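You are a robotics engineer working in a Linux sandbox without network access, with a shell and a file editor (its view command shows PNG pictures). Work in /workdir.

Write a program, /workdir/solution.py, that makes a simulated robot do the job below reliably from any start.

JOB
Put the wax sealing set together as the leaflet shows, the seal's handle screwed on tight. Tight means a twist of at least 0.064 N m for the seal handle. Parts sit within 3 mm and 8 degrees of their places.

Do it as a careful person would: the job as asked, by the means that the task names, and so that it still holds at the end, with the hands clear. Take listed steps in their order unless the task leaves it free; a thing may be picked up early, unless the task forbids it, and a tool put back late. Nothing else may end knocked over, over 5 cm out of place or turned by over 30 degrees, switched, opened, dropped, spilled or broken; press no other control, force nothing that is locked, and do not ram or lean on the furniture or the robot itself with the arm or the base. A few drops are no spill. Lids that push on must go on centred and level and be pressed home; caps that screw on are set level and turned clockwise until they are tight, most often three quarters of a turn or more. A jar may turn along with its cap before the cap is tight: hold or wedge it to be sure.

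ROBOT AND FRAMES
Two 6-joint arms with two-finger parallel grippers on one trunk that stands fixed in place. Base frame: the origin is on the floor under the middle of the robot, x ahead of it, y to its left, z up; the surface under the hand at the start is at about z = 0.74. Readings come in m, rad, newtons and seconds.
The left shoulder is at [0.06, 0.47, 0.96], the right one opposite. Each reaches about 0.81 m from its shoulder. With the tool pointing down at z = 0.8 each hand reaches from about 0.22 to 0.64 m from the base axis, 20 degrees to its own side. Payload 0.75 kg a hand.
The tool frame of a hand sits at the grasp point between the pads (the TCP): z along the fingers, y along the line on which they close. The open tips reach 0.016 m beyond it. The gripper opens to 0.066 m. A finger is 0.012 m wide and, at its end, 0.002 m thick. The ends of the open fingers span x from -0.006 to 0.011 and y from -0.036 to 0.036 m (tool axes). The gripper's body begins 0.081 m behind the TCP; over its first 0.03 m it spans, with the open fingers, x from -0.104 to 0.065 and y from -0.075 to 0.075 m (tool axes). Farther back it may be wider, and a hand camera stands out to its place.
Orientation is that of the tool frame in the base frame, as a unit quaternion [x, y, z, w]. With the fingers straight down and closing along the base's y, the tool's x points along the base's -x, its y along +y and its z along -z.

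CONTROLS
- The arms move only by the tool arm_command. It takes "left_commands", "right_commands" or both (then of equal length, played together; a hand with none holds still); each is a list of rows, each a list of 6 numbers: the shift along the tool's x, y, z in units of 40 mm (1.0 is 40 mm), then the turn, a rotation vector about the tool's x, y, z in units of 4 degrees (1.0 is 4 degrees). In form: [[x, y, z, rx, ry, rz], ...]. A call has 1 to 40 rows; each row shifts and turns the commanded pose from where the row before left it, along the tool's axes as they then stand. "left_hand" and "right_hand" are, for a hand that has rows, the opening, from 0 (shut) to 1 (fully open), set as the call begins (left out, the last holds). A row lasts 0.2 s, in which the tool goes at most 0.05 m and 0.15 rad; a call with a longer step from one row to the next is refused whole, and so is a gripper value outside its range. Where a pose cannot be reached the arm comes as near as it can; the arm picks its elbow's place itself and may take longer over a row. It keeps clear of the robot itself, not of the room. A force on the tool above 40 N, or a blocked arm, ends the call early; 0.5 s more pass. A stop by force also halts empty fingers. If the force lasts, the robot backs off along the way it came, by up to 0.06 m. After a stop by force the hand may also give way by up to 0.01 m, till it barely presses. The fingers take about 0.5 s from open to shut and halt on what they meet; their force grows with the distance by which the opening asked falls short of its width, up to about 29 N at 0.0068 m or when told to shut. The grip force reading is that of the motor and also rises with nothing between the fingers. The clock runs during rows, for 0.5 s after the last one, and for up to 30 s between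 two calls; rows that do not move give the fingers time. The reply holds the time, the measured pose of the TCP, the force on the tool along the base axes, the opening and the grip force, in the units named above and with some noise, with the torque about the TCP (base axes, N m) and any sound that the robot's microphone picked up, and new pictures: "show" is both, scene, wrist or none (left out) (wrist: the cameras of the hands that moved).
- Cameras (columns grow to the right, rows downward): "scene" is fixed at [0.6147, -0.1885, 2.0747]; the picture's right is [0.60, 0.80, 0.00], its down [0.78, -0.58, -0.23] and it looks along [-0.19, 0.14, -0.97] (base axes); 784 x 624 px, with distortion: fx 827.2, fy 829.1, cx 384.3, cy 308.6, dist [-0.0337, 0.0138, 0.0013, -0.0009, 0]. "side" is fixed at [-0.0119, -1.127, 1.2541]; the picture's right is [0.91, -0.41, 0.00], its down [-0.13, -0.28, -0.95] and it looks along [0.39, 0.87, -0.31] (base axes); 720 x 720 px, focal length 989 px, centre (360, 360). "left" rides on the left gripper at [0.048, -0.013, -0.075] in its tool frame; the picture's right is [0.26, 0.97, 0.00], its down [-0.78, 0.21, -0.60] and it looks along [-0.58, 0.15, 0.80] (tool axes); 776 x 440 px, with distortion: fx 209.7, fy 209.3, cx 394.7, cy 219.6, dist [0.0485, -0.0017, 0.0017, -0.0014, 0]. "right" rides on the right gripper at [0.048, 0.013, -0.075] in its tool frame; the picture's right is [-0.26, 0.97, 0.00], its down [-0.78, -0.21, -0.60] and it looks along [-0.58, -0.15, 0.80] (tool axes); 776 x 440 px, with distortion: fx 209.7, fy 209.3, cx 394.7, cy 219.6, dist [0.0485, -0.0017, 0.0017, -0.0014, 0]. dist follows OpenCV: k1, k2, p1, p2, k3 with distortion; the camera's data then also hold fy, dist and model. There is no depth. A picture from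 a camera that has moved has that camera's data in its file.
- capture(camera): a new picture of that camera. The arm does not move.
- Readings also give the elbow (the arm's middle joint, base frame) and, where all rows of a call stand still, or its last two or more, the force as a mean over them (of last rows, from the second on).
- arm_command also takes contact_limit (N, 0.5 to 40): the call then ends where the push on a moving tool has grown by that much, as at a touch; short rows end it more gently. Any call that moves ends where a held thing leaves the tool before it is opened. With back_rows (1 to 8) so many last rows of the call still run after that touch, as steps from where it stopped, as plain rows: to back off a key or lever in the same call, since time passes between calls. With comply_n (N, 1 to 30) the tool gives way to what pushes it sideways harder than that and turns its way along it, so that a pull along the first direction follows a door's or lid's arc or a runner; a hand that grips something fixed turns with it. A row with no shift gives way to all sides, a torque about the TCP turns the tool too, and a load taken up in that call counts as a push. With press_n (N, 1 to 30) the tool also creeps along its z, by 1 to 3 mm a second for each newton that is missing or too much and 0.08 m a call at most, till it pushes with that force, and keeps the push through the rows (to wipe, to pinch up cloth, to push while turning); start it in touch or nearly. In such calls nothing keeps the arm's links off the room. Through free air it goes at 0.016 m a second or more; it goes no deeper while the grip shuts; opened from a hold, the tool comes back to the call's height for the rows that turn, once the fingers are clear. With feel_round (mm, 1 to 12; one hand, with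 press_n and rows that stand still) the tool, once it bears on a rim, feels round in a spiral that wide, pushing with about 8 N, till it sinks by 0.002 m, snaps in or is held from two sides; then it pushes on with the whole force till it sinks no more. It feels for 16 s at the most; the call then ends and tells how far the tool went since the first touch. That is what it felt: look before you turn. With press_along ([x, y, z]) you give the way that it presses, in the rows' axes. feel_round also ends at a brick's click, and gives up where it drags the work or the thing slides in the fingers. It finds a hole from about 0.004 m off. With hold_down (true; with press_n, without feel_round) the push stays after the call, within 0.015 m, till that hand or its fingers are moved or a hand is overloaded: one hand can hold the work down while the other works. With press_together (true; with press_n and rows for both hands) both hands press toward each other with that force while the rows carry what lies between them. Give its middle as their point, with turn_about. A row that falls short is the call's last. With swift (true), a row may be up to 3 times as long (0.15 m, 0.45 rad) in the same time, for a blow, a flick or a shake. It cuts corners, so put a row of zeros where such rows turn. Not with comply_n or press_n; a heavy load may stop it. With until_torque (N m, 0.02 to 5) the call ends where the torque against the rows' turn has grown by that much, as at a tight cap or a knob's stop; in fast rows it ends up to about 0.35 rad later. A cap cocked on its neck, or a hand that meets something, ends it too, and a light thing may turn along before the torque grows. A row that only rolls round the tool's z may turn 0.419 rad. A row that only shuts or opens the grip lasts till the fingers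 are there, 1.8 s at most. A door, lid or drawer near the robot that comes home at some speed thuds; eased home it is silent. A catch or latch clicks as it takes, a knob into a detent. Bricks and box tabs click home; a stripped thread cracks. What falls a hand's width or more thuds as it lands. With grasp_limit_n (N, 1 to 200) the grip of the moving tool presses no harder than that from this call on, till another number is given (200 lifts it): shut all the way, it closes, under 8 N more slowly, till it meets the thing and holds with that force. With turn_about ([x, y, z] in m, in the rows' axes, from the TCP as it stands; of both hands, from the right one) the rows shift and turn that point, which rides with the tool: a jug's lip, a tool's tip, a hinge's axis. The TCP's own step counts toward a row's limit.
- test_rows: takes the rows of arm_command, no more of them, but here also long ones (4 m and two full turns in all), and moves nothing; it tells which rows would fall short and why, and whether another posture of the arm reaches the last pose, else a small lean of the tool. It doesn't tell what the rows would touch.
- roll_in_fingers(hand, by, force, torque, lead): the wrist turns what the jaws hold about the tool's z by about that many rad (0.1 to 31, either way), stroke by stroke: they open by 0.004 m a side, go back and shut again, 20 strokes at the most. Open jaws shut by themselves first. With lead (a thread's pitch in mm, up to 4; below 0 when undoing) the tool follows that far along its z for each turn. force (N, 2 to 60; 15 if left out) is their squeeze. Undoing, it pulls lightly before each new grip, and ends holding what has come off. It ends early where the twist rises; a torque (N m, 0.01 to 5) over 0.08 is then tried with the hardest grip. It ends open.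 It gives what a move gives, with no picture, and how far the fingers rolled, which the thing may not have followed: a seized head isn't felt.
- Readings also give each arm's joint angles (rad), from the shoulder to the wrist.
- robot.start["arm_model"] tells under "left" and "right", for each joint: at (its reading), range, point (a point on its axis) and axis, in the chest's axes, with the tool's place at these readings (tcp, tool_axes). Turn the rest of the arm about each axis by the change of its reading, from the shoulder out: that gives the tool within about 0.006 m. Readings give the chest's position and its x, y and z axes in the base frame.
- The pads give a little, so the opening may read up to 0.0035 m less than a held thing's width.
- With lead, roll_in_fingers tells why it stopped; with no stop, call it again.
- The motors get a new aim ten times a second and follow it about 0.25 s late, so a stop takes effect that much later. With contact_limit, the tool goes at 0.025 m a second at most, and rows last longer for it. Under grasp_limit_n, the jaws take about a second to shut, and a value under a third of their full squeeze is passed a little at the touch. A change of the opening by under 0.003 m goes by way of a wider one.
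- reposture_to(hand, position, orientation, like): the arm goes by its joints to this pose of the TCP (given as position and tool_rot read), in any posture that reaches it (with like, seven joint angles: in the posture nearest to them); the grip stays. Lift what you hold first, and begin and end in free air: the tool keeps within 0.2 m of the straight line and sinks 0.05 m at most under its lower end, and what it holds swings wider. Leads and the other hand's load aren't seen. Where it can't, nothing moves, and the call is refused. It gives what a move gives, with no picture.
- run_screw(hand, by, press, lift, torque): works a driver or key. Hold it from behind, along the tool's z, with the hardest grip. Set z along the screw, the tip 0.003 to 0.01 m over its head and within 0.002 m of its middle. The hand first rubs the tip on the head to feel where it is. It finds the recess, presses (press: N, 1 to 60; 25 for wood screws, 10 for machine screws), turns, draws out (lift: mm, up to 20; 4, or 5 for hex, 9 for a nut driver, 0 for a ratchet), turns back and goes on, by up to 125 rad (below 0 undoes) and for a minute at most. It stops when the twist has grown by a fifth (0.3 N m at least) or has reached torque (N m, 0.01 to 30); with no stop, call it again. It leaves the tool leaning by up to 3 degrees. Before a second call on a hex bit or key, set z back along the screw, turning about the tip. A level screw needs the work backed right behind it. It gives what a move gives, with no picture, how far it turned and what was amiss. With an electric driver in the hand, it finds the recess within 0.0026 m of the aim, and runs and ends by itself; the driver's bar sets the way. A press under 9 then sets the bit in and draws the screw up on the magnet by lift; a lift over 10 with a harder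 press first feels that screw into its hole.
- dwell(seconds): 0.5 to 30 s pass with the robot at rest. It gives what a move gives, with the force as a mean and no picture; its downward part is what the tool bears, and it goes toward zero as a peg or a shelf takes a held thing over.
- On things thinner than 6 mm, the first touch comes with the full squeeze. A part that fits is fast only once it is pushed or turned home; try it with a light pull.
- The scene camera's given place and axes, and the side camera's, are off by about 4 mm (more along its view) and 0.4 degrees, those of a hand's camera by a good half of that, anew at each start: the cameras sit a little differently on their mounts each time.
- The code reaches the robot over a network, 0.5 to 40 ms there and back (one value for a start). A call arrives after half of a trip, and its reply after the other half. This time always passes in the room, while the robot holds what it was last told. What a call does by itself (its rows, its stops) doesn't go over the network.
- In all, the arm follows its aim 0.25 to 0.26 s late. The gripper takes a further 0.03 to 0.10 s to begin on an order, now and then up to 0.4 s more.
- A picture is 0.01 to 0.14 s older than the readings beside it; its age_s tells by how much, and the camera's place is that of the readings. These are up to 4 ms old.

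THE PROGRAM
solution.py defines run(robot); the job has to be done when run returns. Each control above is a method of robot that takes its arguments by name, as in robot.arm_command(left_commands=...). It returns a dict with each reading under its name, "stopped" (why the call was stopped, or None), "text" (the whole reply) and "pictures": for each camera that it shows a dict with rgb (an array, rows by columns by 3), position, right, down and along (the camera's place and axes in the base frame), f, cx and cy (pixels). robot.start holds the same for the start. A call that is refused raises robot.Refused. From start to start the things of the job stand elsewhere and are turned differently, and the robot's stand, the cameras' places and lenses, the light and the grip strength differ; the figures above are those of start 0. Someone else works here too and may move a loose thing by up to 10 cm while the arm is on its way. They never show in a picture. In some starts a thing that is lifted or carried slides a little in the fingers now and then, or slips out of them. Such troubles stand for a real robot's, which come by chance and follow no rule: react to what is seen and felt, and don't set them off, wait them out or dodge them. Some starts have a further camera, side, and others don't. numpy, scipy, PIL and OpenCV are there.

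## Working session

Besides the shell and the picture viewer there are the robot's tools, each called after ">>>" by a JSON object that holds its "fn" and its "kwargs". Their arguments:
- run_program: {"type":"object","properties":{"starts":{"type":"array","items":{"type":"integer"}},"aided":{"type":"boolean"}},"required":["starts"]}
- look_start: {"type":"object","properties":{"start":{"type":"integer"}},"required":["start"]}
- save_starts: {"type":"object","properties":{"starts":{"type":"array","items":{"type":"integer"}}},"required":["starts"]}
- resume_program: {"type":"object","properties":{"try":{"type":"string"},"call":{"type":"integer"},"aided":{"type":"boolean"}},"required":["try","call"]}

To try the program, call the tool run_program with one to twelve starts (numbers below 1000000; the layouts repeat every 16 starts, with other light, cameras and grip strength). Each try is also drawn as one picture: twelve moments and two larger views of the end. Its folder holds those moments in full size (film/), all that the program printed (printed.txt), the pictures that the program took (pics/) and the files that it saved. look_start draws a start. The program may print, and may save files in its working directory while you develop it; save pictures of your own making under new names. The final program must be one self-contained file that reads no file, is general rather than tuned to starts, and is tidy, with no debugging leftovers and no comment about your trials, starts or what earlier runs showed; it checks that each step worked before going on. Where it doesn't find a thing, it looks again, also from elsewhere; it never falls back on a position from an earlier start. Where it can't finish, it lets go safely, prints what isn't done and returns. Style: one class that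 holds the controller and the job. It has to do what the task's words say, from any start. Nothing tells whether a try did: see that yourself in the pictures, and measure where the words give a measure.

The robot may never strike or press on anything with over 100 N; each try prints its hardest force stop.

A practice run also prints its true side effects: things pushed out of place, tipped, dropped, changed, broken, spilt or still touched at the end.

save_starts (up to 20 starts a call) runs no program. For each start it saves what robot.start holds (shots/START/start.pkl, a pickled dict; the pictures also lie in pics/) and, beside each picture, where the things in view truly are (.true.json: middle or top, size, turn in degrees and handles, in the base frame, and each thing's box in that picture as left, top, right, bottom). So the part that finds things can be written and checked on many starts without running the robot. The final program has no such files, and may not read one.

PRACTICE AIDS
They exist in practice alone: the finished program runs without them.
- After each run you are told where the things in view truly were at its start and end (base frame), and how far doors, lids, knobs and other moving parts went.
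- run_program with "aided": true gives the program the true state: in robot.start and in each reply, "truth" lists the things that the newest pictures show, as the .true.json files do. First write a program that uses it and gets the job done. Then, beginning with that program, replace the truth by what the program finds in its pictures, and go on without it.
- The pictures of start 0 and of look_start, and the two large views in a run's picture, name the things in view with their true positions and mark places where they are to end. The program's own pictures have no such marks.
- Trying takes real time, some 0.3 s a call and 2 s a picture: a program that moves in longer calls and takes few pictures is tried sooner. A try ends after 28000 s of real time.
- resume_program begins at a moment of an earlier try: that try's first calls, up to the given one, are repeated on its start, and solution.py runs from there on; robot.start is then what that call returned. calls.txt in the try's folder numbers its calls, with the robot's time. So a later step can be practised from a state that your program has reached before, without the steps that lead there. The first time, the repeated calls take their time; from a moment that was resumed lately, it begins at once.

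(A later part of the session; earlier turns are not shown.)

>>> {"fn": "run_program", "kwargs": {"starts": [60,61,62,77,78,63,64,65,66,67,68,69], "aided": true}}

```text
start 60: the program ran to its end; ended at 1086 s after 798 calls; force stops 0; side effects: none; picture: runs/027_start60/film.png
truly, at the start (base frame, m): sealing set board middle [0.551, 0.059, 0.747], turned -107.0 degrees; tealight middle [0.527, 0.224, 0.747], turned -20.0 degrees; stove pillar middle [0.418, 0.155, 0.773], turned -90.0 degrees; stove pillar middle [0.418, 0.109, 0.773], turned -90.0 degrees; stove pillar middle [0.418, 0.063, 0.773], turned -90.0 degrees; stove ring middle [0.558, -0.23, 0.745], turned 9.0 degrees; melting spoon middle [0.436, -0.14, 0.748], turned -71.0 degrees; square seal head middle [0.419, 0.231, 0.75], turned -89.0 degrees; seal handle middle [0.461, 0.234, 0.773], turned -4.0 degrees; letter-m type block middle [0.476, 0.33, 0.752], turned -87.0 degrees; letter-t type block middle [0.461, 0.41, 0.752], turned -85.0 degrees; letter-u type block middle [0.561, 0.335, 0.752], turned -94.0 degrees; letter-w type block middle [0.426, 0.483, 0.752], turned -86.0 degrees; pillar rack middle [0.418, 0.086, 0.746], turned -90.0 degrees; locking wedge middle [0.411, 0.55, 0.75], turned -10.0 degrees; letter-v type block middle [0.481, 0.545, 0.752], turned -95.0 degrees
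truly, at the end (base frame, m): sealing set board middle [0.551, 0.06, 0.747], turned -110.0 degrees; tealight middle [0.564, 0.094, 0.759], turned -32.0 degrees; stove pillar middle [0.558, 0.125, 0.775], turned -78.0 degrees; stove pillar middle [0.54, 0.075, 0.775], turned -80.0 degrees; stove pillar middle [0.593, 0.084, 0.775], turned -76.0 degrees; stove ring middle [0.563, 0.094, 0.801], turned 10.0 degrees; melting spoon middle [0.529, 0.07, 0.805], turned -145.0 degrees; square seal head middle [0.533, 0.01, 0.761], turned 157.0 degrees; seal handle middle [0.533, 0.01, 0.797], turned -3.0 degrees; maple washi roll middle [0.356, -0.454, 0.755], turned -90.0 degrees; spotted washi roll middle [0.356, -0.527, 0.747], turned -90.0 degrees; daisy washi roll middle [0.429, -0.454, 0.747], turned -90.0 degrees; striped washi roll middle [0.356, -0.6, 0.747], turned -90.0 degrees; maple washi roll middle [0.429, -0.527, 0.747], turned -90.0 degrees; letter-w type block middle [0.426, 0.483, 0.752], turned -86.0 degrees; locking wedge middle [0.411, 0.55, 0.75], turned -10.0 degrees
The set is together and the handle is tight. [P117]

start 61: the program ran to its end; ended at 1115 s after 811 calls; force stops 0; side effects: none; picture: runs/027_start61/film.png
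truly, at the start (base frame, m): sealing set board middle [0.583, 0.018, 0.747], turned -90.0 degrees; tealight middle [0.544, 0.156, 0.747], turned -156.0 degrees; stove pillar middle [0.452, 0.159, 0.773], turned -106.0 degrees; stove pillar middle [0.44, 0.115, 0.773], turned -106.0 degrees; stove pillar middle [0.427, 0.071, 0.773], turned -106.0 degrees; stove ring middle [0.551, -0.151, 0.745], turned -92.0 degrees; melting spoon middle [0.46, -0.162, 0.748], turned -85.0 degrees; square seal head middle [0.49, -0.054, 0.75], turned -76.0 degrees; seal handle middle [0.493, 0.268, 0.773], turned -172.0 degrees; pillar rack middle [0.433, 0.093, 0.746], turned -106.0 degrees; maple washi roll middle [0.356, -0.404, 0.755], turned -90.0 degrees; daisy washi roll middle [0.429, -0.404, 0.747], turned -90.0 degrees; letter-m type block middle [0.476, 0.38, 0.752], turned -87.0 degrees; starry washi roll middle [0.502, -0.404, 0.747], turned -90.0 degrees; letter-t type block middle [0.461, 0.46, 0.752], turned -85.0 degrees; letter-u type block middle [0.561, 0.385, 0.752], turned -94.0 degrees
truly, at the end (base frame, m): sealing set board middle [0.584, 0.016, 0.747], turned -91.0 degrees; tealight middle [0.585, 0.052, 0.759], turned -157.0 degrees; stove pillar middle [0.616, 0.052, 0.775], turned -76.0 degrees; stove pillar middle [0.57, 0.079, 0.775], turned -100.0 degrees; stove pillar middle [0.569, 0.026, 0.775], turned -122.0 degrees; stove ring middle [0.585, 0.052, 0.801], turned 29.0 degrees; melting spoon middle [0.56, 0.019, 0.805], turned -129.0 degrees; square seal head middle [0.583, -0.038, 0.761], turned -94.0 degrees; seal handle middle [0.583, -0.038, 0.797], turned -79.0 degrees; maple washi roll middle [0.356, -0.404, 0.755], turned -90.0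 degrees; spotted washi roll middle [0.356, -0.477, 0.747], turned -90.0 degrees; striped washi roll middle [0.356, -0.55, 0.747], turned -90.0 degrees; maple washi roll middle [0.429, -0.477, 0.747], turned -90.0 degrees; daisy washi roll middle [0.429, -0.404, 0.747], turned -90.0 degrees; letter-w type block middle [0.426, 0.533, 0.752], turned -86.0 degrees; fern washi roll middle [0.429, -0.55, 0.747], turned -90.0 degrees
The set is together and the handle is tight. [P113]

start 62: the program ran to its end; ended at 1141 s after 582 calls; force stops 0; side effects: none; picture: runs/027_start62/film.png
truly, at the start (base frame, m): sealing set board middle [0.568, -0.005, 0.747], turned -94.0 degrees; tealight middle [0.593, 0.194, 0.747], turned -37.0 degrees; stove pillar middle [0.449, 0.151, 0.773], turned -88.0 degrees; stove pillar middle [0.451, 0.105, 0.773], turned -88.0 degrees; stove pillar middle [0.452, 0.059, 0.773], turned -88.0 degrees; stove ring middle [0.552, -0.214, 0.745], turned 89.0 degrees; melting spoon middle [0.448, -0.135, 0.748], turned -73.0 degrees; square seal head middle [0.371, -0.073, 0.75], turned -51.0 degrees; seal handle middle [0.4, 0.248, 0.773], turned 70.0 degrees; pillar rack middle [0.451, 0.082, 0.746], turned -88.0 degrees; letter-m type block middle [0.476, 0.33, 0.752], turned -87.0 degrees; letter-t type block middle [0.461, 0.41, 0.752], turned -85.0 degrees; letter-u type block middle [0.561, 0.335, 0.752], turned -94.0 degrees; letter-w type block middle [0.426, 0.483, 0.752], turned -86.0 degrees; maple washi roll middle [0.356, -0.454, 0.755], turned -90.0 degrees; sealing set leaflet middle [0.745, -0.025, 0.873], turned -90.0 degrees
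truly, at the end (base frame, m): sealing set board middle [0.569, -0.004, 0.747], turned -94.0 degrees; tealight middle [0.571, 0.032, 0.759], turned -52.0 degrees; stove pillar middle [0.603, 0.06, 0.761], turned 32.0 degrees; stove pillar middle [0.554, 0.007, 0.776], turned -81.0 degrees; stove pillar middle [0.512, 0.065, 0.754], turned -101.0 degrees; stove ring middle [0.57, 0.031, 0.787], turned 22.0 degrees; melting spoon middle [0.448, -0.135, 0.748], turned -73.0 degrees; square seal head middle [0.371, -0.073, 0.75], turned -51.0 degrees; seal handle middle [0.4, 0.248, 0.773], turned 70.0 degrees; maple washi roll middle [0.356, -0.454, 0.755], turned -90.0 degrees; spotted washi roll middle [0.356, -0.527, 0.747], turned -90.0 degrees; letter-w type block middle [0.426, 0.483, 0.752], turned -86.0 degrees; daisy washi roll middle [0.429, -0.454, 0.747], turned -90.0 degrees; striped washi roll middle [0.356, -0.6, 0.747], turned -90.0 degrees; locking wedge middle [0.411, 0.55, 0.75], turned -10.0 degrees; maple washi roll middle [0.429, -0.527, 0.747], turned -90.0 degrees
Step failed: not where it should be: ring [P65]
Step failed: not where it should be: ring [P78]
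Step failed: cannot find: ring [P90]
Step failed: cannot find: ring [P100]
Step failed: cannot find: ring [P110]
Step failed: cannot find: ring [P120]
Not done: ring, spoon, head, handle, tightening the handle [P120]

start 77: the program ran to its end; ended at 1318 s after 666 calls; force stops 0; side effects: none; picture: runs/027_start77/film.png
truly, at the start (base frame, m): sealing set board middle [0.583, 0.018, 0.747], turned -90.0 degrees; tealight middle [0.544, 0.156, 0.747], turned -156.0 degrees; stove pillar middle [0.452, 0.159, 0.773], turned -106.0 degrees; stove pillar middle [0.44, 0.115, 0.773], turned -106.0 degrees; stove pillar middle [0.427, 0.071, 0.773], turned -106.0 degrees; stove ring middle [0.551, -0.151, 0.745], turned -92.0 degrees; melting spoon middle [0.46, -0.162, 0.748], turned -85.0 degrees; square seal head middle [0.49, -0.054, 0.75], turned -76.0 degrees; seal handle middle [0.493, 0.268, 0.773], turned -172.0 degrees; pillar rack middle [0.433, 0.093, 0.746], turned -106.0 degrees; letter-m type block middle [0.476, 0.38, 0.752], turned -87.0 degrees; letter-t type block middle [0.461, 0.46, 0.752], turned -85.0 degrees; letter-u type block middle [0.561, 0.385, 0.752], turned -94.0 degrees; maple washi roll middle [0.356, -0.404, 0.755], turned -90.0 degrees; letter-w type block middle [0.426, 0.533, 0.752], turned -86.0 degrees; daisy washi roll middle [0.429, -0.404, 0.747], turned -90.0 degrees
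truly, at the end (base frame, m): sealing set board middle [0.585, 0.018, 0.747], turned -90.0 degrees; tealight middle [0.585, 0.054, 0.759], turned -140.0 degrees; stove pillar middle [0.616, 0.048, 0.776], turned -147.0 degrees; stove pillar middle [0.514, 0.191, 0.746], turned 128.0 degrees; stove pillar middle [0.594, 0.019, 0.761], turned -81.0 degrees; stove ring middle [0.421, -0.062, 0.745], turned -81.0 degrees; melting spoon middle [0.538, 0.004, 0.757], turned -118.0 degrees; square seal head middle [0.488, -0.053, 0.75], turned -76.0 degrees; seal handle middle [0.493, 0.268, 0.773], turned -172.0 degrees; maple washi roll middle [0.356, -0.404, 0.755], turned -90.0 degrees; spotted washi roll middle [0.356, -0.477, 0.747], turned -90.0 degrees; striped washi roll middle [0.356, -0.55, 0.747], turned -90.0 degrees; maple washi roll middle [0.429, -0.477, 0.747], turned -90.0 degrees; letter-w type block middle [0.426, 0.533, 0.752], turned -86.0 degrees; daisy washi roll middle [0.429, -0.404, 0.747], turned -90.0 degrees; letter-t type block middle [0.461, 0.46, 0.752], turned -85.0 degrees
Step failed: not where it should be: ring [P42]
Step failed: not where it should be: spoon [P67]
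Step failed: cannot find: ring [P84]
Step failed: not where it should be: ring [P96]
Step failed: not where it should be: ring [P110]
Not done: pillar 2, ring, spoon, head, handle, tightening the handle [P129]
CAP [P129]

start 78: the program ran to its end; ended at 997 s after 720 calls; force stops 0; side effects: none; picture: runs/027_start78/film.png
truly, at the start (base frame, m): sealing set board middle [0.568, -0.005, 0.747], turned -94.0 degrees; tealight middle [0.593, 0.194, 0.747], turned -37.0 degrees; stove pillar middle [0.449, 0.151, 0.773], turned -88.0 degrees; stove pillar middle [0.45, 0.105, 0.773], turned -88.0 degrees; stove pillar middle [0.452, 0.059, 0.773], turned -88.0 degrees; stove ring middle [0.553, -0.214, 0.745], turned 89.0 degrees; melting spoon middle [0.448, -0.135, 0.748], turned -73.0 degrees; square seal head middle [0.371, -0.073, 0.75], turned -51.0 degrees; seal handle middle [0.399, 0.248, 0.773], turned 70.0 degrees; pillar rack middle [0.451, 0.082, 0.746], turned -88.0 degrees; letter-m type block middle [0.476, 0.33, 0.752], turned -87.0 degrees; letter-t type block middle [0.461, 0.41, 0.752], turned -85.0 degrees; maple washi roll middle [0.356, -0.454, 0.755], turned -90.0 degrees; letter-u type block middle [0.561, 0.335, 0.752], turned -94.0 degrees; daisy washi roll middle [0.429, -0.454, 0.747], turned -90.0 degrees
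truly, at the end (base frame, m): sealing set board middle [0.569, -0.004, 0.747], turned -95.0 degrees; tealight middle [0.571, 0.032, 0.759], turned -46.0 degrees; stove pillar middle [0.603, 0.029, 0.775], turned -35.0 degrees; stove pillar middle [0.554, 0.006, 0.775], turned -83.0 degrees; stove pillar middle [0.559, 0.06, 0.775], turned -80.0 degrees; stove ring middle [0.572, 0.032, 0.801], turned 145.0 degrees; melting spoon middle [0.546, 0.001, 0.805], turned -131.0 degrees; square seal head middle [0.564, -0.058, 0.761], turned -8.0 degrees; seal handle middle [0.564, -0.058, 0.797], turned 169.0 degrees; maple washi roll middle [0.356, -0.454, 0.755], turned -90.0 degrees; spotted washi roll middle [0.356, -0.527, 0.747], turned -90.0 degrees; letter-w type block middle [0.426, 0.483, 0.752], turned -86.0 degrees; daisy washi roll middle [0.429, -0.454, 0.747], turned -90.0 degrees; locking wedge middle [0.411, 0.55, 0.75], turned -10.0 degrees; striped washi roll middle [0.356, -0.6, 0.747], turned -90.0 degrees; maple washi roll middle [0.429, -0.527, 0.747], turned -90.0 degrees
Step failed: not where it should be: ring [P42]
The set is together and the handle is tight. [P99]

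start 63: the program ran to its end; ended at 1346 s after 1051 calls; force stops 0; side effects: none; picture: runs/027_start63/film.png
truly, at the start (base frame, m): sealing set board middle [0.506, -0.06, 0.747], turned -84.0 degrees; tealight middle [0.505, 0.115, 0.747], turned -136.0 degrees; stove pillar middle [0.367, 0.095, 0.773], turned -78.0 degrees; stove pillar middle [0.376, 0.05, 0.773], turned -78.0 degrees; stove pillar middle [0.386, 0.005, 0.773], turned -78.0 degrees; stove ring middle [0.517, -0.236, 0.745], turned -168.0 degrees; melting spoon middle [0.356, -0.201, 0.748], turned -97.0 degrees; square seal head middle [0.571, 0.228, 0.75], turned -52.0 degrees; seal handle middle [0.418, -0.235, 0.773], turned 20.0 degrees; daisy washi roll middle [0.379, -0.454, 0.747], turned -90.0 degrees; maple washi roll middle [0.306, -0.454, 0.755], turned -90.0 degrees; starry washi roll middle [0.452, -0.454, 0.747], turned -90.0 degrees; pillar rack middle [0.381, 0.027, 0.746], turned -78.0 degrees; maple washi roll middle [0.379, -0.527, 0.747], turned -90.0 degrees; starry washi roll middle [0.452, -0.527, 0.747], turned -90.0 degrees; spotted washi roll middle [0.306, -0.527, 0.747], turned -90.0 degrees
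truly, at the end (base frame, m): sealing set board middle [0.504, -0.062, 0.747], turned -86.0 degrees; tealight middle [0.502, -0.027, 0.759], turned -141.0 degrees; stove pillar middle [0.533, -0.024, 0.775], turned -100.0 degrees; stove pillar middle [0.484, -0.001, 0.775], turned -70.0 degrees; stove pillar middle [0.489, -0.054, 0.775], turned -86.0 degrees; stove ring middle [0.502, -0.026, 0.801], turned 154.0 degrees; melting spoon middle [0.481, -0.061, 0.805], turned -121.0 degrees; square seal head middle [0.508, -0.116, 0.761], turned -89.0 degrees; seal handle middle [0.508, -0.116, 0.797], turned 13.0 degrees; maple washi roll middle [0.306, -0.454, 0.755], turned -90.0 degrees; spotted washi roll middle [0.306, -0.527, 0.747], turned -90.0 degrees; letter-w type block middle [0.376, 0.483, 0.752], turned -86.0 degrees; daisy washi roll middle [0.379, -0.454, 0.747], turned -90.0 degrees; locking wedge middle [0.361, 0.55, 0.75], turned -10.0 degrees; maple washi roll middle [0.379, -0.527, 0.747], turned -90.0 degrees; striped washi roll middle [0.306, -0.6, 0.747], turned -90.0 degrees
Step failed: the seal has left its place [P90]
The set is together and the handle is tight. [P155]

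start 64: the program ran to its end; ended at 930 s after 693 calls; force stops 0; side effects: none; picture: runs/027_start64/film.png
truly, at the start (base frame, m): sealing set board middle [0.515, 0.005, 0.747], turned -78.0 degrees; tealight middle [0.521, 0.21, 0.747], turned 20.0 degrees; stove pillar middle [0.377, 0.136, 0.773], turned -79.0 degrees; stove pillar middle [0.386, 0.091, 0.773], turned -79.0 degrees; stove pillar middle [0.395, 0.046, 0.773], turned -79.0 degrees; stove ring middle [0.514, -0.255, 0.745], turned 140.0 degrees; melting spoon middle [0.347, -0.108, 0.748], turned -88.0 degrees; square seal head middle [0.457, -0.146, 0.75], turned -77.0 degrees; seal handle middle [0.512, -0.135, 0.773], turned -162.0 degrees; pillar rack middle [0.39, 0.068, 0.746], turned -79.0 degrees; letter-m type block middle [0.426, 0.33, 0.752], turned -87.0 degrees; daisy washi roll middle [0.379, -0.454, 0.747], turned -90.0 degrees; maple washi roll middle [0.306, -0.454, 0.755], turned -90.0 degrees; starry washi roll middle [0.452, -0.454, 0.747], turned -90.0 degrees; letter-u type block middle [0.511, 0.335, 0.752], turned -94.0 degrees; letter-t type block middle [0.411, 0.41, 0.752], turned -85.0 degrees
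truly, at the end (base frame, m): sealing set board middle [0.515, 0.002, 0.747], turned -80.0 degrees; tealight middle [0.51, 0.037, 0.759], turned 14.0 degrees; stove pillar middle [0.54, 0.043, 0.775], turned -69.0 degrees; stove pillar middle [0.498, 0.008, 0.775], turned -88.0 degrees; stove pillar middle [0.489, 0.06, 0.775], turned -91.0 degrees; stove ring middle [0.509, 0.037, 0.801], turned 160.0 degrees; melting spoon middle [0.492, 0.001, 0.805], turned -115.0 degrees; square seal head middle [0.525, -0.052, 0.761], turned -83.0 degrees; seal handle middle [0.525, -0.052, 0.797], turned -157.0 degrees; maple washi roll middle [0.306, -0.454, 0.755], turned -90.0 degrees; spotted washi roll middle [0.306, -0.527, 0.747], turned -90.0 degrees; letter-w type block middle [0.376, 0.483, 0.752], turned -86.0 degrees; daisy washi roll middle [0.379, -0.454, 0.747], turned -90.0 degrees; locking wedge middle [0.361, 0.55, 0.75], turned -10.0 degrees; maple washi roll middle [0.379, -0.527, 0.747], turned -90.0 degrees; striped washi roll middle [0.306, -0.6, 0.747], turned -90.0 degrees
The set is together and the handle is tight. [P105]

start 65: the program ran to its end; ended at 890 s after 641 calls; force stops 0; side effects: none; picture: runs/027_start65/film.png
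truly, at the start (base frame, m): sealing set board middle [0.516, -0.025, 0.747], turned -90.0 degrees; tealight middle [0.474, 0.135, 0.747], turned -58.0 degrees; stove pillar middle [0.384, 0.191, 0.773], turned -81.0 degrees; stove pillar middle [0.391, 0.146, 0.773], turned -81.0 degrees; stove pillar middle [0.398, 0.1, 0.773], turned -81.0 degrees; stove ring middle [0.525, -0.198, 0.745], turned -72.0 degrees; melting spoon middle [0.358, -0.158, 0.748], turned -80.0 degrees; square seal head middle [0.429, -0.224, 0.75], turned 173.0 degrees; seal handle middle [0.33, -0.021, 0.773], turned 37.0 degrees; pillar rack middle [0.394, 0.123, 0.746], turned -81.0 degrees; letter-m type block middle [0.426, 0.33, 0.752], turned -87.0 degrees; letter-u type block middle [0.511, 0.335, 0.752], turned -94.0 degrees; letter-t type block middle [0.411, 0.41, 0.752], turned -85.0 degrees; letter-w type block middle [0.376, 0.483, 0.752], turned -86.0 degrees; sealing set leaflet middle [0.695, -0.025, 0.873], turned -90.0 degrees
truly, at the end (base frame, m): sealing set board middle [0.516, -0.026, 0.747], turned -90.0 degrees; tealight middle [0.517, 0.009, 0.759], turned -58.0 degrees; stove pillar middle [0.502, 0.037, 0.775], turned -76.0 degrees; stove pillar middle [0.501, -0.017, 0.775], turned -60.0 degrees; stove pillar middle [0.548, 0.01, 0.775], turned -45.0 degrees; stove ring middle [0.517, 0.01, 0.801], turned -90.0 degrees; melting spoon middle [0.494, -0.022, 0.805], turned -125.0 degrees; square seal head middle [0.516, -0.08, 0.761], turned -93.0 degrees; seal handle middle [0.516, -0.08, 0.797], turned 27.0 degrees; maple washi roll middle [0.306, -0.454, 0.755], turned -90.0 degrees; spotted washi roll middle [0.306, -0.527, 0.747], turned -90.0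 degrees; letter-w type block middle [0.376, 0.483, 0.752], turned -86.0 degrees; daisy washi roll middle [0.379, -0.454, 0.747], turned -90.0 degrees; locking wedge middle [0.361, 0.55, 0.75], turned -10.0 degrees; maple washi roll middle [0.379, -0.527, 0.747], turned -90.0 degrees; letter-t type block middle [0.411, 0.41, 0.752], turned -85.0 degrees
The set is together and the handle is tight. [P93]

start 66: the program ran to its end; ended at 937 s after 654 calls; force stops 0; side effects: none; picture: runs/027_start66/film.png
truly, at the start (base frame, m): sealing set board middle [0.509, -0.031, 0.747], turned -87.0 degrees; tealight middle [0.523, 0.11, 0.747], turned 34.0 degrees; stove pillar middle [0.341, 0.156, 0.773], turned -90.0 degrees; stove pillar middle [0.342, 0.11, 0.773], turned -90.0 degrees; stove pillar middle [0.342, 0.064, 0.773], turned -90.0 degrees; stove ring middle [0.524, -0.198, 0.745], turned -144.0 degrees; melting spoon middle [0.382, -0.176, 0.748], turned -110.0 degrees; square seal head middle [0.384, -0.067, 0.75], turned -164.0 degrees; seal handle middle [0.483, 0.187, 0.773], turned 101.0 degrees; pillar rack middle [0.342, 0.087, 0.746], turned -90.0 degrees; letter-m type block middle [0.426, 0.33, 0.752], turned -87.0 degrees; letter-u type block middle [0.511, 0.335, 0.752], turned -94.0 degrees; letter-t type block middle [0.411, 0.41, 0.752], turned -85.0 degrees; maple washi roll middle [0.306, -0.454, 0.755], turned -90.0 degrees; letter-w type block middle [0.376, 0.483, 0.752], turned -86.0 degrees; daisy washi roll middle [0.379, -0.454, 0.747], turned -90.0 degrees
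truly, at the end (base frame, m): sealing set board middle [0.506, -0.03, 0.747], turned -90.0 degrees; tealight middle [0.507, 0.005, 0.759], turned 16.0 degrees; stove pillar middle [0.538, 0.005, 0.775], turned -31.0 degrees; stove pillar middle [0.491, 0.032, 0.775], turned -90.0 degrees; stove pillar middle [0.491, -0.021, 0.775], turned -101.0 degrees; stove ring middle [0.506, 0.006, 0.801], turned -90.0 degrees; melting spoon middle [0.482, -0.026, 0.805], turned -124.0 degrees; square seal head middle [0.507, -0.084, 0.761], turned -92.0 degrees; seal handle middle [0.507, -0.084, 0.797], turned 177.0 degrees; maple washi roll middle [0.306, -0.454, 0.755], turned -90.0 degrees; spotted washi roll middle [0.306, -0.527, 0.747], turned -90.0 degrees; letter-w type block middle [0.376, 0.483, 0.752], turned -86.0 degrees; locking wedge middle [0.361, 0.55, 0.75], turned -10.0 degrees; daisy washi roll middle [0.379, -0.454, 0.747], turned -90.0 degrees; maple washi roll middle [0.379, -0.527, 0.747], turned -90.0 degrees; letter-t type block middle [0.411, 0.41, 0.752], turned -85.0 degrees
The set is together and the handle is tight. [P93]

start 67: the program ran to its end; ended at 883 s after 612 calls; force stops 0; side effects: none; picture: runs/027_start67/film.png
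truly, at the start (base frame, m): sealing set board middle [0.481, -0.012, 0.747], turned -91.0 degrees; tealight middle [0.514, 0.221, 0.747], turned 50.0 degrees; stove pillar middle [0.376, 0.168, 0.773], turned -94.0 degrees; stove pillar middle [0.373, 0.122, 0.773], turned -94.0 degrees; stove pillar middle [0.37, 0.076, 0.773], turned -94.0 degrees; stove ring middle [0.526, -0.19, 0.745], turned -70.0 degrees; melting spoon middle [0.353, -0.206, 0.748], turned -86.0 degrees; square seal head middle [0.439, -0.139, 0.75], turned 122.0 degrees; seal handle middle [0.369, 0.239, 0.773], turned 117.0 degrees; pillar rack middle [0.372, 0.099, 0.746], turned -94.0 degrees; letter-m type block middle [0.426, 0.33, 0.752], turned -87.0 degrees; letter-u type block middle [0.511, 0.335, 0.752], turned -94.0 degrees; letter-t type block middle [0.411, 0.41, 0.752], turned -85.0 degrees; letter-w type block middle [0.376, 0.483, 0.752], turned -86.0 degrees; type holder middle [0.516, 0.505, 0.753], turned -90.0 degrees; sealing set leaflet middle [0.695, -0.025, 0.873], turned -90.0 degrees
truly, at the end (base frame, m): sealing set board middle [0.48, -0.012, 0.747], turned -90.0 degrees; tealight middle [0.48, 0.024, 0.759], turned 32.0 degrees; stove pillar middle [0.464, 0.051, 0.775], turned -91.0 degrees; stove pillar middle [0.511, 0.024, 0.775], turned -56.0 degrees; stove pillar middle [0.464, -0.002, 0.775], turned -95.0 degrees; stove ring middle [0.48, 0.024, 0.801], turned -90.0 degrees; melting spoon middle [0.457, -0.008, 0.805], turned -124.0 degrees; square seal head middle [0.48, -0.066, 0.761], turned 87.0 degrees; seal handle middle [0.48, -0.066, 0.797], turned 11.0 degrees; maple washi roll middle [0.306, -0.454, 0.755], turned -90.0 degrees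; spotted washi roll middle [0.306, -0.527, 0.747], turned -90.0 degrees; letter-w type block middle [0.376, 0.483, 0.752], turned -86.0 degrees; daisy washi roll middle [0.379, -0.454, 0.747], turned -90.0 degrees; locking wedge middle [0.361, 0.55, 0.75], turned -10.0 degrees; maple washi roll middle [0.379, -0.527, 0.747], turned -90.0 degrees; striped washi roll middle [0.306, -0.6, 0.747], turned -90.0 degrees
The set is together and the handle is tight. [P92]

start 68: the program ran to its end; ended at 907 s after 665 calls; force stops 0; side effects: none; picture: runs/027_start68/film.png
truly, at the start (base frame, m): sealing set board middle [0.535, -0.053, 0.747], turned -90.0 degrees; tealight middle [0.525, 0.273, 0.747], turned -83.0 degrees; stove pillar middle [0.426, 0.162, 0.773], turned -96.0 degrees; stove pillar middle [0.42, 0.116, 0.773], turned -96.0 degrees; stove pillar middle [0.415, 0.07, 0.773], turned -96.0 degrees; stove ring middle [0.466, -0.229, 0.745], turned -19.0 degrees; melting spoon middle [0.352, -0.168, 0.748], turned -90.0 degrees; square seal head middle [0.554, -0.259, 0.75], turned 141.0 degrees; seal handle middle [0.345, 0.072, 0.773], turned 11.0 degrees; pillar rack middle [0.418, 0.093, 0.746], turned -96.0 degrees; letter-m type block middle [0.426, 0.33, 0.752], turned -87.0 degrees; letter-u type block middle [0.511, 0.335, 0.752], turned -94.0 degrees; letter-t type block middle [0.411, 0.41, 0.752], turned -85.0 degrees; maple washi roll middle [0.306, -0.454, 0.755], turned -90.0 degrees; daisy washi roll middle [0.379, -0.454, 0.747], turned -90.0 degrees; sealing set leaflet middle [0.696, -0.053, 0.873], turned -90.0 degrees
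truly, at the end (base frame, m): sealing set board middle [0.537, -0.05, 0.747], turned -89.0 degrees; tealight middle [0.536, -0.015, 0.759], turned -55.0 degrees; stove pillar middle [0.522, 0.012, 0.775], turned -75.0 degrees; stove pillar middle [0.568, -0.014, 0.775], turned -101.0 degrees; stove pillar middle [0.522, -0.041, 0.775], turned -104.0 degrees; stove ring middle [0.537, -0.015, 0.801], turned 31.0 degrees; melting spoon middle [0.516, -0.047, 0.805], turned -124.0 degrees; square seal head middle [0.538, -0.104, 0.761], turned 178.0 degrees; seal handle middle [0.538, -0.104, 0.797], turned -10.0 degrees; maple washi roll middle [0.306, -0.454, 0.755], turned -90.0 degrees; spotted washi roll middle [0.306, -0.527, 0.747], turned -90.0 degrees; daisy washi roll middle [0.379, -0.454, 0.747], turned -90.0 degrees; letter-w type block middle [0.376, 0.483, 0.752], turned -86.0 degrees; maple washi roll middle [0.379, -0.527, 0.747], turned -90.0 degrees; locking wedge middle [0.361, 0.55, 0.75], turned -10.0 degrees; striped washi roll middle [0.306, -0.6, 0.747], turned -90.0 degrees
The set is together and the handle is tight. [P95]

start 69: the program ran to its end; ended at 922 s after 628 calls; force stops 0; side effects: none; picture: runs/027_start69/film.png
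truly, at the start (base frame, m): sealing set board middle [0.491, -0.031, 0.747], turned -86.0 degrees; tealight middle [0.576, 0.254, 0.747], turned -122.0 degrees; stove pillar middle [0.376, 0.181, 0.773], turned -84.0 degrees; stove pillar middle [0.381, 0.135, 0.773], turned -84.0 degrees; stove pillar middle [0.386, 0.089, 0.773], turned -84.0 degrees; stove ring middle [0.462, -0.187, 0.745], turned 84.0 degrees; melting spoon middle [0.373, -0.113, 0.748], turned -84.0 degrees; square seal head middle [0.549, -0.277, 0.75], turned -51.0 degrees; seal handle middle [0.546, 0.112, 0.773], turned -148.0 degrees; pillar rack middle [0.383, 0.112, 0.746], turned -84.0 degrees; letter-m type block middle [0.426, 0.33, 0.752], turned -87.0 degrees; letter-u type block middle [0.511, 0.335, 0.752], turned -94.0 degrees; letter-t type block middle [0.411, 0.41, 0.752], turned -85.0 degrees; letter-w type block middle [0.376, 0.483, 0.752], turned -86.0 degrees; type holder middle [0.516, 0.505, 0.753], turned -90.0 degrees; locking wedge middle [0.361, 0.55, 0.75], turned -10.0 degrees
truly, at the end (base frame, m): sealing set board middle [0.489, -0.028, 0.747], turned -90.0 degrees; tealight middle [0.489, 0.007, 0.759], turned -148.0 degrees; stove pillar middle [0.474, -0.019, 0.775], turned -73.0 degrees; stove pillar middle [0.474, 0.034, 0.775], turned -79.0 degrees; stove pillar middle [0.52, 0.008, 0.775], turned -101.0 degrees; stove ring middle [0.489, 0.008, 0.801], turned 149.0 degrees; melting spoon middle [0.469, -0.025, 0.805], turned -120.0 degrees; square seal head middle [0.49, -0.082, 0.761], turned -3.0 degrees; seal handle middle [0.49, -0.082, 0.797], turned -144.0 degrees; maple washi roll middle [0.306, -0.454, 0.755], turned -90.0 degrees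; spotted washi roll middle [0.306, -0.527, 0.747], turned -90.0 degrees; daisy washi roll middle [0.379, -0.454, 0.747], turned -90.0 degrees; letter-w type block middle [0.376, 0.483, 0.752], turned -86.0 degrees; maple washi roll middle [0.379, -0.527, 0.747], turned -90.0 degrees; locking wedge middle [0.361, 0.55, 0.75], turned -10.0 degrees; striped washi roll middle [0.306, -0.6, 0.747], turned -90.0 degrees
The set is together and the handle is tight. [P92]
```

```bash
cd /workdir; export OMP_NUM_THREADS=1 OPENBLAS_NUM_THREADS=1; python brief.py 027; awk '/^>fit ring/{f=1} f{print} /P66 /{exit}' runs/027_start62/log.txt | cut -c1-200 | head -230
```

```text
027_60  S tea@76l15. pil1@133l25. pil2@184l10~. pil3@234l15. rin@281r5_T. rin@345l35~. spo@425r30. hea@487l25_T. hea@554r30. han@619l25~~. screw@692l40x19:----------------FF I END 1086
027_61  S tea@77l25~.. pil1@169l30. pil3@217l25. pil2@270l20. rin@322r0_T. rin@384l25~~. spo@460r25~. hea@533r25. han@583l40~. screw@656r40x17:------------------FF I END 1114
027_62  S tea@76l25. pil1@134l30. pil2@186l20. pil3@230l25. rin@272r35~~.~.~.~.~.~. !where it should be: ring! S ?rin I rin@490l30~. !where it should be: ring! S !cannot find: ring! S !cannot find: ring! S !cannot find: ring! S !cannot find: ring! END 1140
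027_63  S tea@76l25~. pil1@137r25~. pil3@207r10. pil2@256l15. rin@318r15. spo@381r0. hea@433l25_T. hea@498r0~. han@568r5~. screw@620r0x37:-- ! seal has left its place! S han@712r5...~... ?hea I hea@890r0. ?han I han@955r5..~.~. screw@1059r0x37:------FF I END 1346
027_64  S tea@76l15. pil1@136l20. pil3@190l20. pil2@241l10. rin@285r25. spo@354r14. hea@403r15. hea@453r20. han@496r15~. screw@546r30x23:-------------FF I END 929
027_65  S tea@79l20. pil1@148l25~. pil3@208l20. pil2@259l15. rin@313r25. spo@376r10. hea@427r15. han@477r10. screw@526r20x28:----------FF I END 890
027_66  S tea@79l20~. pil1@140l25~. pil3@190r15. pil2@255l15~. rin@323r20. spo@389r10. hea@440r15. han@487l40. screw@555r20x29:----------FF I END 936
027_67  S tea@75l10. pil1@131l15. pil2@183l5. pil3@229l15. rin@272r20. spo@336r5. hea@389r0. han@434l30. screw@496r10x33:---------FF I END 883
027_68  S tea@78l25. pil1@136r30~.. pil3@223r20. pil2@268l20. rin@330r20~. spo@398r5~. hea@462r15. han@505r15. screw@557r20x30:---------FF I END 907
027_69  S tea@77l25* tea@99l25~. pil1@145r25. pil3@209l20. pil2@274l10. rin@328r15~. spo@392r5~. hea@443r15. han@489l35. screw@550r0x37:--------FF I END 921
027_77  S tea@77l25. pil1@139l30~. pil3@195l25. pil2@242l20. rin@297r5 !where it should be: ring! S rin@341r45. spo@395r25~.~.~. !here it should be: spoon! S ?rin,spo I S !cannot find: ring! S ?rin I rin@856l35* rin@888l40. !where it should be: ring! S ?pil,rin I rin@1025l40. !where it should be: ring! S ?pil I rin@1180l25* rin@1204l20_T. ?pil I S END 1317
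027_78  S tea@76l25~. pil1@142l30. pil2@194l20. pil3@240l25. rin@290r35 !where it should be: ring! S rin@331r35. spo@382r20. hea@437r20. han@491l45~. screw@566r35x21:--------------FF I END 997
>fit ring  #196 t272/357
 plan ring cost=1.875 hand=right grasp=[ -7.2 -29.5  21. ]/180/145 width=0.025 end=1 turn=[0. 0. 0.]/0/0
 >take ring cost=1.875 hand=right grasp=[ -7.2 -29.5  21. ]/180/145 width=0.025 end=1 turn=[0. 0. 0.]/0/0  #196 t272/357
  >travel left [262.8 460.1 986.5]/-178/180  #196 t272/357
  >travel right [ 581.  -223.7  794.7]/-91/145 0.066  #199 t286/365
  P42 #203 rin/507:96 boa/229:89 spo/90:68 pil3/52:75 pil1/39:97 rac/25:96 tea/24:99
  P43 #206 rin/526:97 boa/153:90 spo/62:74 pil3/43:81 pil1/41:88
  P44 #209 rin/487:96 boa/150:92 spo/44:84 pil3/39:77 pil1/38:92
  >settle right [ 580.2 -223.9  760.9]/-91/145 across=0.8 height=1.3 #209 t304/381
   c [-0.9 -0.9 -3.1] went [-0.4 -0.4 -1.8] F [3.9 1.8 2.7]
   c [-0.6 -0.7 -1.8] went [-1.9 -1.8 -4.8] F [-7.2 -1.2  2.7]
   c [0.7 0.6 1.5] went [-0.  -0.1 -0.1] F [-7.5 -2.   2.6]
   c [0.7 0.6 1.6] went [1.6 1.1 0.5] F [4.3 0.3 3. ]
   c [-0.4 -0.1  1.2] went [-0.   0.  -0.2] F [-1.6 -0.2  2.2]
   c [-0.4 -0.1  1.4] went [-1.  -0.2 -0.1] F [-9.2 -2.   1.7]
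   c [0.3 0.  1.4] went [-0.2 -0.  -0. ] F [-9.3 -2.   1.4]
   c [0.5 0.1 1.4] went [-0.2  0.1  0.1] F [-3.6 -1.6  1.9]
  <settle False
  >grip right 0  #217 t310/386
  <grip 0.0251
  P45 #221 rin/391:95(4mm) boa/118:92 spo/65:88 pil1/41:88 hea/31:48
    held ring [ 8.  28.7 18.2] ax[-33.    0.1] yaw175.0 on board [213.   -3.8  11.1] ax[0.1 0.5] yaw-173.7 w 0.0251
 <take True
 plan ring cost=1.023 hand=right grasp=[ -5.9 -28.4  19.5]/176/145 width=0.0251 end=1 turn=[0. 0. 0.]/0/0
 >put ring board [-36.   0.  56.]/120/0  #221 t314/391
  >travel right [576.6   1.  840.6]/-158/145  #221 t314/391
  P46 #226 rin/393:87+88 boa/118:98 pil3/124:90 tea/34:99 pil2/29:90
    held ring [ 7.2 28.8 19.4] ax[-28.4  -0.4] yaw174.8 on board [-37.4   2.4  83.9] ax[ 3.  -4.9] yaw120.5 w 0.0248
  P47 #229 rin/393:93 boa/172:99 pil3/54:100
    held ring [ 7.1 28.8 19.6] ax[-28.4  -0.4] yaw174.8 on board [-27.7  -8.3  68.1] ax[-0.1  0.2] yaw119.7 w 0.0248
  >settle right [577.    1.3 826.9]/-158/150 [ 7.1 28.8 19.6] 0.6  #229 t328/408
   c [ 6.1  5.4 -1.4] went [ 5.2  4.4 -2.3] F [-8.6 -8.3  1.5]
   c [2.5 2.4 0.2] went [2.2 2.8 0.9] F [-9.6 -8.6  1.4]
   c [ 1.   0.4 -0.4] went [2.1 0.9 2.9] F [-15.5 -16.    1.3]
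   c [-0.5 -0.2 -2.5] went [1.  0.8 5.9] F [-19.  -19.    3.2]
   c [-1.2 -0.8 -6.6] went [ 0.  -0.2 -1.9] F [-13.9 -13.6   2.7]
   c [-1.2 -0.6 -5.3] went [ 0.9  1.8 17.7] F [-24.7 -28.3   8.1]
   c [ -1.9  -1.9 -17.7] went [ -4.8  -3.2 -32.7] F [-0.7 -0.2  4. ]
   c [1.5 0.3 5.2] went [ 0.  -1.3  3.8] F [-18.8 -18.3   4.9]
  <settle False
  P48 #239 rin/392:93 boa/178:100 pil3/76:96
    held ring [ 7.1 28.8 19.6] ax[-28.4  -0.4] yaw174.8 on board [-34.1  -1.3  62.8] ax[ 1.2 -0.8] yaw119.9 w 0.0248
  >sink right [576.9   1.3 816.9]/-158/150 [ 7.1 28.8 19.6] 0.007 0.6  #239 t335/419
   c [1.  1.2 0. ] went [1.8 2.1 8.7] F [-25.7 -25.4   5.5]
   c [-0.3 -0.3 -2.2] went [0.  0.3 0.8] F [-24.7 -25.1   6.5]
   TEXT right hand out of reach, approached as far as the arm can: row 1 (row 1: joint 2 at its end (1 is at the shoulder); short by 0.007 m and 0.017 rad)
   c [-0.3 -0.5 -7.3] went [ 0.3  0.3 -0.2] F [-6.4 -7.6  7.6]
  P49 #244 rin/392:95 boa/156:100 pil3/117:89 tea/25:120
    held ring [ 7.  28.9 19.7] ax[-28.3  -0.4] yaw175.1 on board [-36.7   1.1  71.7] ax[ 2.1 -1.5] yaw119.6 w 0.0248
  P50 #247 rin/393:93 boa/169:98 pil3/63:98
    held ring [ 7.  28.9 19.7] ax[-28.5  -0.4] yaw175.1 on board [-27.8  -7.5  69.9] ax[0.3 0.4] yaw119.6 w 0.0248
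  >settle right [577.1   1.4 826.9]/-157/150 [ 7.  28.9 19.7] 0.6  #247 t341/429
   c [ 5.6  5.3 -2.7] went [ 4.   4.5 -6.2] F [-14.4 -14.2   3.7]
   c [2.9 2.2 1.6] went [5.1 1.4 0.3] F [10.7  9.8  8.3]
   c [-0.7  1.2  1.4] went [-1.5 -1.   0.2] F [-14.4 -14.4   3.3]
   c [0.4 1.9 1.3] went [ 0.1  1.2 -0.1] F [-14.7 -14.8   2.2]
   c [0.3 1.  1.4] went [0.5 1.6 8.4] F [-18.7 -19.1   2.8]
   c [-0.1 -0.1 -4.5] went [-0.8  0.1 -5.7] F [1.5 2.5 3.1]
   c [ 0.4 -0.2 -0.5] went [ 0.2  0.1 -1.5] F [0.7 1.2 3.9]
   c [ 0.3 -0.3  0.6] went [ 2.   1.8 19.9] F [-17.  -16.5   5.8]
  <settle False
  P51 #257 rin/394:95 boa/140:97 pil3/137:94 tea/35:114 pil2/31:84
    held ring [ 7.  28.9 19.7] ax[-29.   -0.5] yaw175.1 on board [-37.8   1.6  85.4] ax[ 2.1 -1.3] yaw120.0 w 0.0248
  >sink right [577.1   1.5 816.9]/-157/150 [ 7.  28.9 19.7] 0.007 0.6  #257 t348/440
   c [ -1.2  -1.3 -20.4] went [1.  1.7 1. ] F [-22.1 -21.9   7.9]
  P52 #260 rin/393:93 boa/128:98 pil3/123:93 tea/39:103 pil2/34:88
    held ring [ 7.  28.9 19.7] ax[-29.   -0.5] yaw175.1 on board [-39.9   3.   86.7] ax[ 2.6 -1.7] yaw120.1 w 0.0248
  P53 #263 rin/393:91 boa/173:99 pil3/68:100
    held ring [ 7.  28.9 19.7] ax[-29.   -0.5] yaw175.1 on board [-30.1  -5.4  67.9] ax[0.3 0.4] yaw120.2 w 0.0248
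  >settle right [577.7   1.  826.9]/-157/150 [ 7.  28.9 19.7] 0.6  #263 t353/449
   c [ 4.4  3.5 -1.3] went [ 3.4  3.9 -4.5] F [-12.3 -11.9   7.7]
   c [2.  0.7 1.8] went [3.1 0.6 0.1] F [-6.5 -4.9  5. ]
   c [-0.2  0.3  1.7] went [-0.1 -1.5  2.3] F [-19.7 -20.9   3.7]
   c [-0.1  1.4  0.1] went [0.9 1.3 6.9] F [-22.  -22.5   3.9]
   c [-0.7  0.4 -4.7] went [-0.6  1.1 -0.7] F [-10.7 -10.6   5.7]
   c [-0.3 -0.3 -4.2] went [-0.9 -0.7 -9.2] F [-0.2 -0.8  4.9]
   c [0.3 0.1 2.2] went [-1.  -0.8 -3.9] F [-7.1 -7.9  3.7]
   c [1.  0.7 5. ] went [ 0.  -0.1  6.9] F [-20.6 -20.7   3.8]
  <settle False
  P54 #273 rin/393:93 boa/162:99 pil3/87:91
    held ring [ 7.1 28.9 19.7] ax[-29.2  -0.4] yaw175.1 on board [-34.5  -0.1  66.5] ax[ 0.6 -0.4] yaw120.3 w 0.0248
  >sink right [577.6   0.9 816.9]/-157/149 [ 7.1 28.9 19.7] 0.007 0.6  #273 t360/460
   c [ 0.5  0.5 -1.5] went [ 3.6  4.3 17.7] F [-24.7 -23.8   6.5]
  P55 #276 rin/394:93 boa/125:98 pil3/123:91 tea/37:111 pil2/33:97
    held ring [ 7.1 28.9 19.8] ax[-29.2  -0.4] yaw175.1 on board [-39.1   3.9  85.5] ax[ 2.2 -1.5] yaw120.2 w 0.0248
  P56 #279 rin/394:94 boa/162:98 pil3/80:99
    held ring [ 7.1 28.9 19.7] ax[-29.2  -0.4] yaw175.0 on board [-30.4  -4.4  71.9] ax[0.2 0.3] yaw119.8 w 0.0248
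  >settle right [577.7   2.1 826.9]/-158/149 [ 7.1 28.9 19.7] 0.6  #279 t365/467
   c [ 3.8  4.  -4.1] went [ 1.6  2.8 -8.4] F [-14.1 -13.3   5.2]
   c [2.6 2.  1.8] went [4.  3.1 0.7] F [8.4 8.3 6.2]
   c [-0.2 -0.1  1.3] went [-0.7 -1.1 -0.3] F [-4.8 -5.6  3.5]
   c [0.3 0.7 1.5] went [-0.2 -0.2 -0.1] F [-10.  -10.8   4.2]
   c [0.4 0.8 1.6] went [-0.  -0.1  0.1] F [-13.8 -14.8   3.6]
   c [0.5 0.9 1.5] went [2.  2.5 9.2] F [ 0.1 -0.3  3.3]
   c [-1.  -0.9 -5. ] went [-2.5 -0.7 -4.1] F [-13.9 -12.8   3.3]
   c [ 0.8 -0.4 -2.1] went [ 2.2  0.9 10.1] F [-23.2 -22.5   5. ]
  <settle False
  P57 #289 rin/394:95 boa/145:99 pil3/142:91 tea/31:109 pil2/27:85
    held ring [ 7.1 28.9 19.7] ax[-29.3  -0.3] yaw175.0 on board [-37.9   2.   80.4] ax[ 1.7 -1.2] yaw120.3 w 0.0248
  >sink right [577.8   2.2 816.9]/-158/149 [ 7.1 28.9 19.7] 0.007 0.6  #289 t373/478
   c [ -1.   -0.9 -15.4] went [ 0.8  1.  -4.1] F [-5.7 -4.8  7. ]
   c [ -1.6  -1.6 -11.3] went [1.  0.2 7.6] F [-24.8 -25.9   5.8]
  P58 #293 rin/394:93 boa/125:99 pil3/121:87 tea/37:105 pil2/32:94
    held ring [ 7.1 28.9 19.8] ax[-29.3  -0.3] yaw175.0 on board [-39.3   4.3  84.8] ax[ 2.3 -1.8] yaw120.0 w 0.0248
  P59 #296 rin/394:93 boa/175:99 pil3/61:100
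    held ring [ 7.2 28.8 19.7] ax[-29.3  -0.3] yaw174.8 on board [-29.   -5.1  64.6] ax[-0.4  0.1] yaw120.0 w 0.0248
  >settle right [576.8   2.4 826.9]/-158/149 [ 7.2 28.8 19.7] 0.6  #296 t378/487
   c [3.5 5.1 1. ] went [ 3.5  5.1 -0.9] F [-12.6 -14.4   5.5]
   c [1.  1.5 1.6] went [ 1.5  2.8 -0. ] F [11.2 12.3  9.6]
   c [-0.  -0.4  1.6] went [0.  0.5 0. ] F [4.5 5.1 6.3]
   c [-0.  -0.7  1.6] went [-1.8 -3.7 -0.3] F [-16.  -17.2   1.1]
   c [1.3 1.9 1.8] went [0.8 1.9 0.3] F [1.1 0.4 2.7]
   c [0.7 0.5 1.6] went [-0.   0.1 -0.6] F [-6.  -7.9  1.7]
   c [0.7 0.5 2. ] went [ 1.6  1.6 10. ] F [-15.9 -15.7   3.8]
   c [-0.4 -0.7 -5. ] went [-0.1  0.4 -0.4] F [-10.8 -10.5   3.5]
  <settle False
  P60 #306 rin/393:95 boa/154:100 pil3/123:93 tea/28:116
    held ring [ 7.2 28.9 19.7] ax[-29.5  -0.3] yaw174.8 on board [-37.4   0.1  73. ] ax[ 1.2 -0.8] yaw120.1 w 0.0248
  >sink right [576.8   2.4 816.9]/-158/149 [ 7.2 28.9 19.7] 0.007 0.6  #306 t385/498
   c [-0.5 -0.6 -8. ] went [-0.1 -0.5 -6.2] F [ 0.1 -0.5  4.8]
   c [-0.4 -0.3 -1.8] went [-0.2 -0.2  4.5] F [-22.4 -24.    6.7]
   c [-0.3 -0.1 -2.2] went [ 1.7  1.6 10.3] F [-6.9 -7.2  8.1]
  P61 #311 rin/392:95 boa/146:98 pil3/139:94 tea/33:117 pil2/28:89
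    held ring [ 7.2 28.9 19.7] ax[-29.5  -0.3] yaw174.9 on board [-38.5   1.6  81.6] ax[ 1.7 -1.2] yaw120.0 w 0.0248
  P62 #314 rin/392:94 boa/179:99 pil3/64:100
    held ring [ 7.2 28.8 19.7] ax[-29.4  -0.3] yaw174.7 on board [-30.8  -5.7  64.8] ax[-0.2  0.5] yaw120.1 w 0.0248
  >settle right [576.7   1.3 826.8]/-158/149 [ 7.2 28.8 19.7] 0.6  #314 t392/509
   c [3.8 3.  0.8] went [ 3.   3.2 -1.4] F [-10.4 -11.    4.9]
   c [1.7 0.8 1.8] went [1.4 0.2 0.2] F [-13.9 -13.3   4.7]
   c [0.7 0.6 1.7] went [ 0.5  0.  -0. ] F [0.1 1.7 5.8]
   c [0.4 0.6 1.7] went [ 1.   0.2 -0.1] F [11.8 13.4  7.4]
   c [-0.3  0.5  1.8] went [-0.7 -0.9  0. ] F [-8.5 -9.   4.1]
   c [0.2 1.1 1.7] went [-0.5 -0.  -0. ] F [-13.9 -15.1   1.8]
   c [0.6 1.1 1.7] went [ 0.1 -0.1 -0.1] F [-14.8 -14.4   1.6]
   c [0.5 1.2 1.8] went [0.7 1.4 0.3] F [-2.5 -2.7  2.6]
  <settle False
  P63 #324 rin/391:92 boa/168:97 pil3/84:81
    held ring [ 7.2 28.9 19.6] ax[-29.7  -0.4] yaw174.8 on board [-34.9  -0.3  64. ] ax[ 0.8 -0.2] yaw119.9 w 0.0248
  >sink right [576.7   1.4 816.8]/-158/149 [ 7.2 28.9 19.6] 0.007 0.6  #324 t399/520
   c [-0.2  0.3 -2.2] went [ 1.9  3.  15.8] F [-19.7 -20.6   3.6]
   c [ -1.5  -1.8 -14.7] went [-0.8 -0.4 -2.6] F [-24.3 -26.3   7.3]
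  P64 #328 rin/392:94 boa/136:97 pil3/134:93 tea/38:102 pil2/32:88
    held ring [ 7.2 28.9 19.7] ax[-29.6  -0.4] yaw174.8 on board [-39.1   2.4  83.1] ax[ 1.6 -1.4] yaw120.1 w 0.0248
  >grip right 0.0388  #329 t403/527
  <grip 0.0387
  P65 #333 rin/558:14 rin/558:15+27+41+24 boa/106:92 pil3/56:45 tea/25:5
     ring on board [-39.7   1.1  84.5] ax[ 1.5 -1.4] yaw120.4 
PRINT Step failed: not where it should be: ring
>recover  #333 t407/532
 >grip left 0.039  #333 t407/532
 <grip 0.0389
 >grip right 0.0527  #334 t410/534
 <grip 0.0526
 >survey  #335 t411/534
  >travel right [ 262.8 -460.1  986.5]/178/180  #335 t411/534
  >travel left [519.6  77.9 917.8]/140/170 0.066  #338 t424/543
  P66 #342 rin/280:90(19mm) boa/188:44 spo/117:44 rac/49:71 pil2/39:56 pil1/28:61
```

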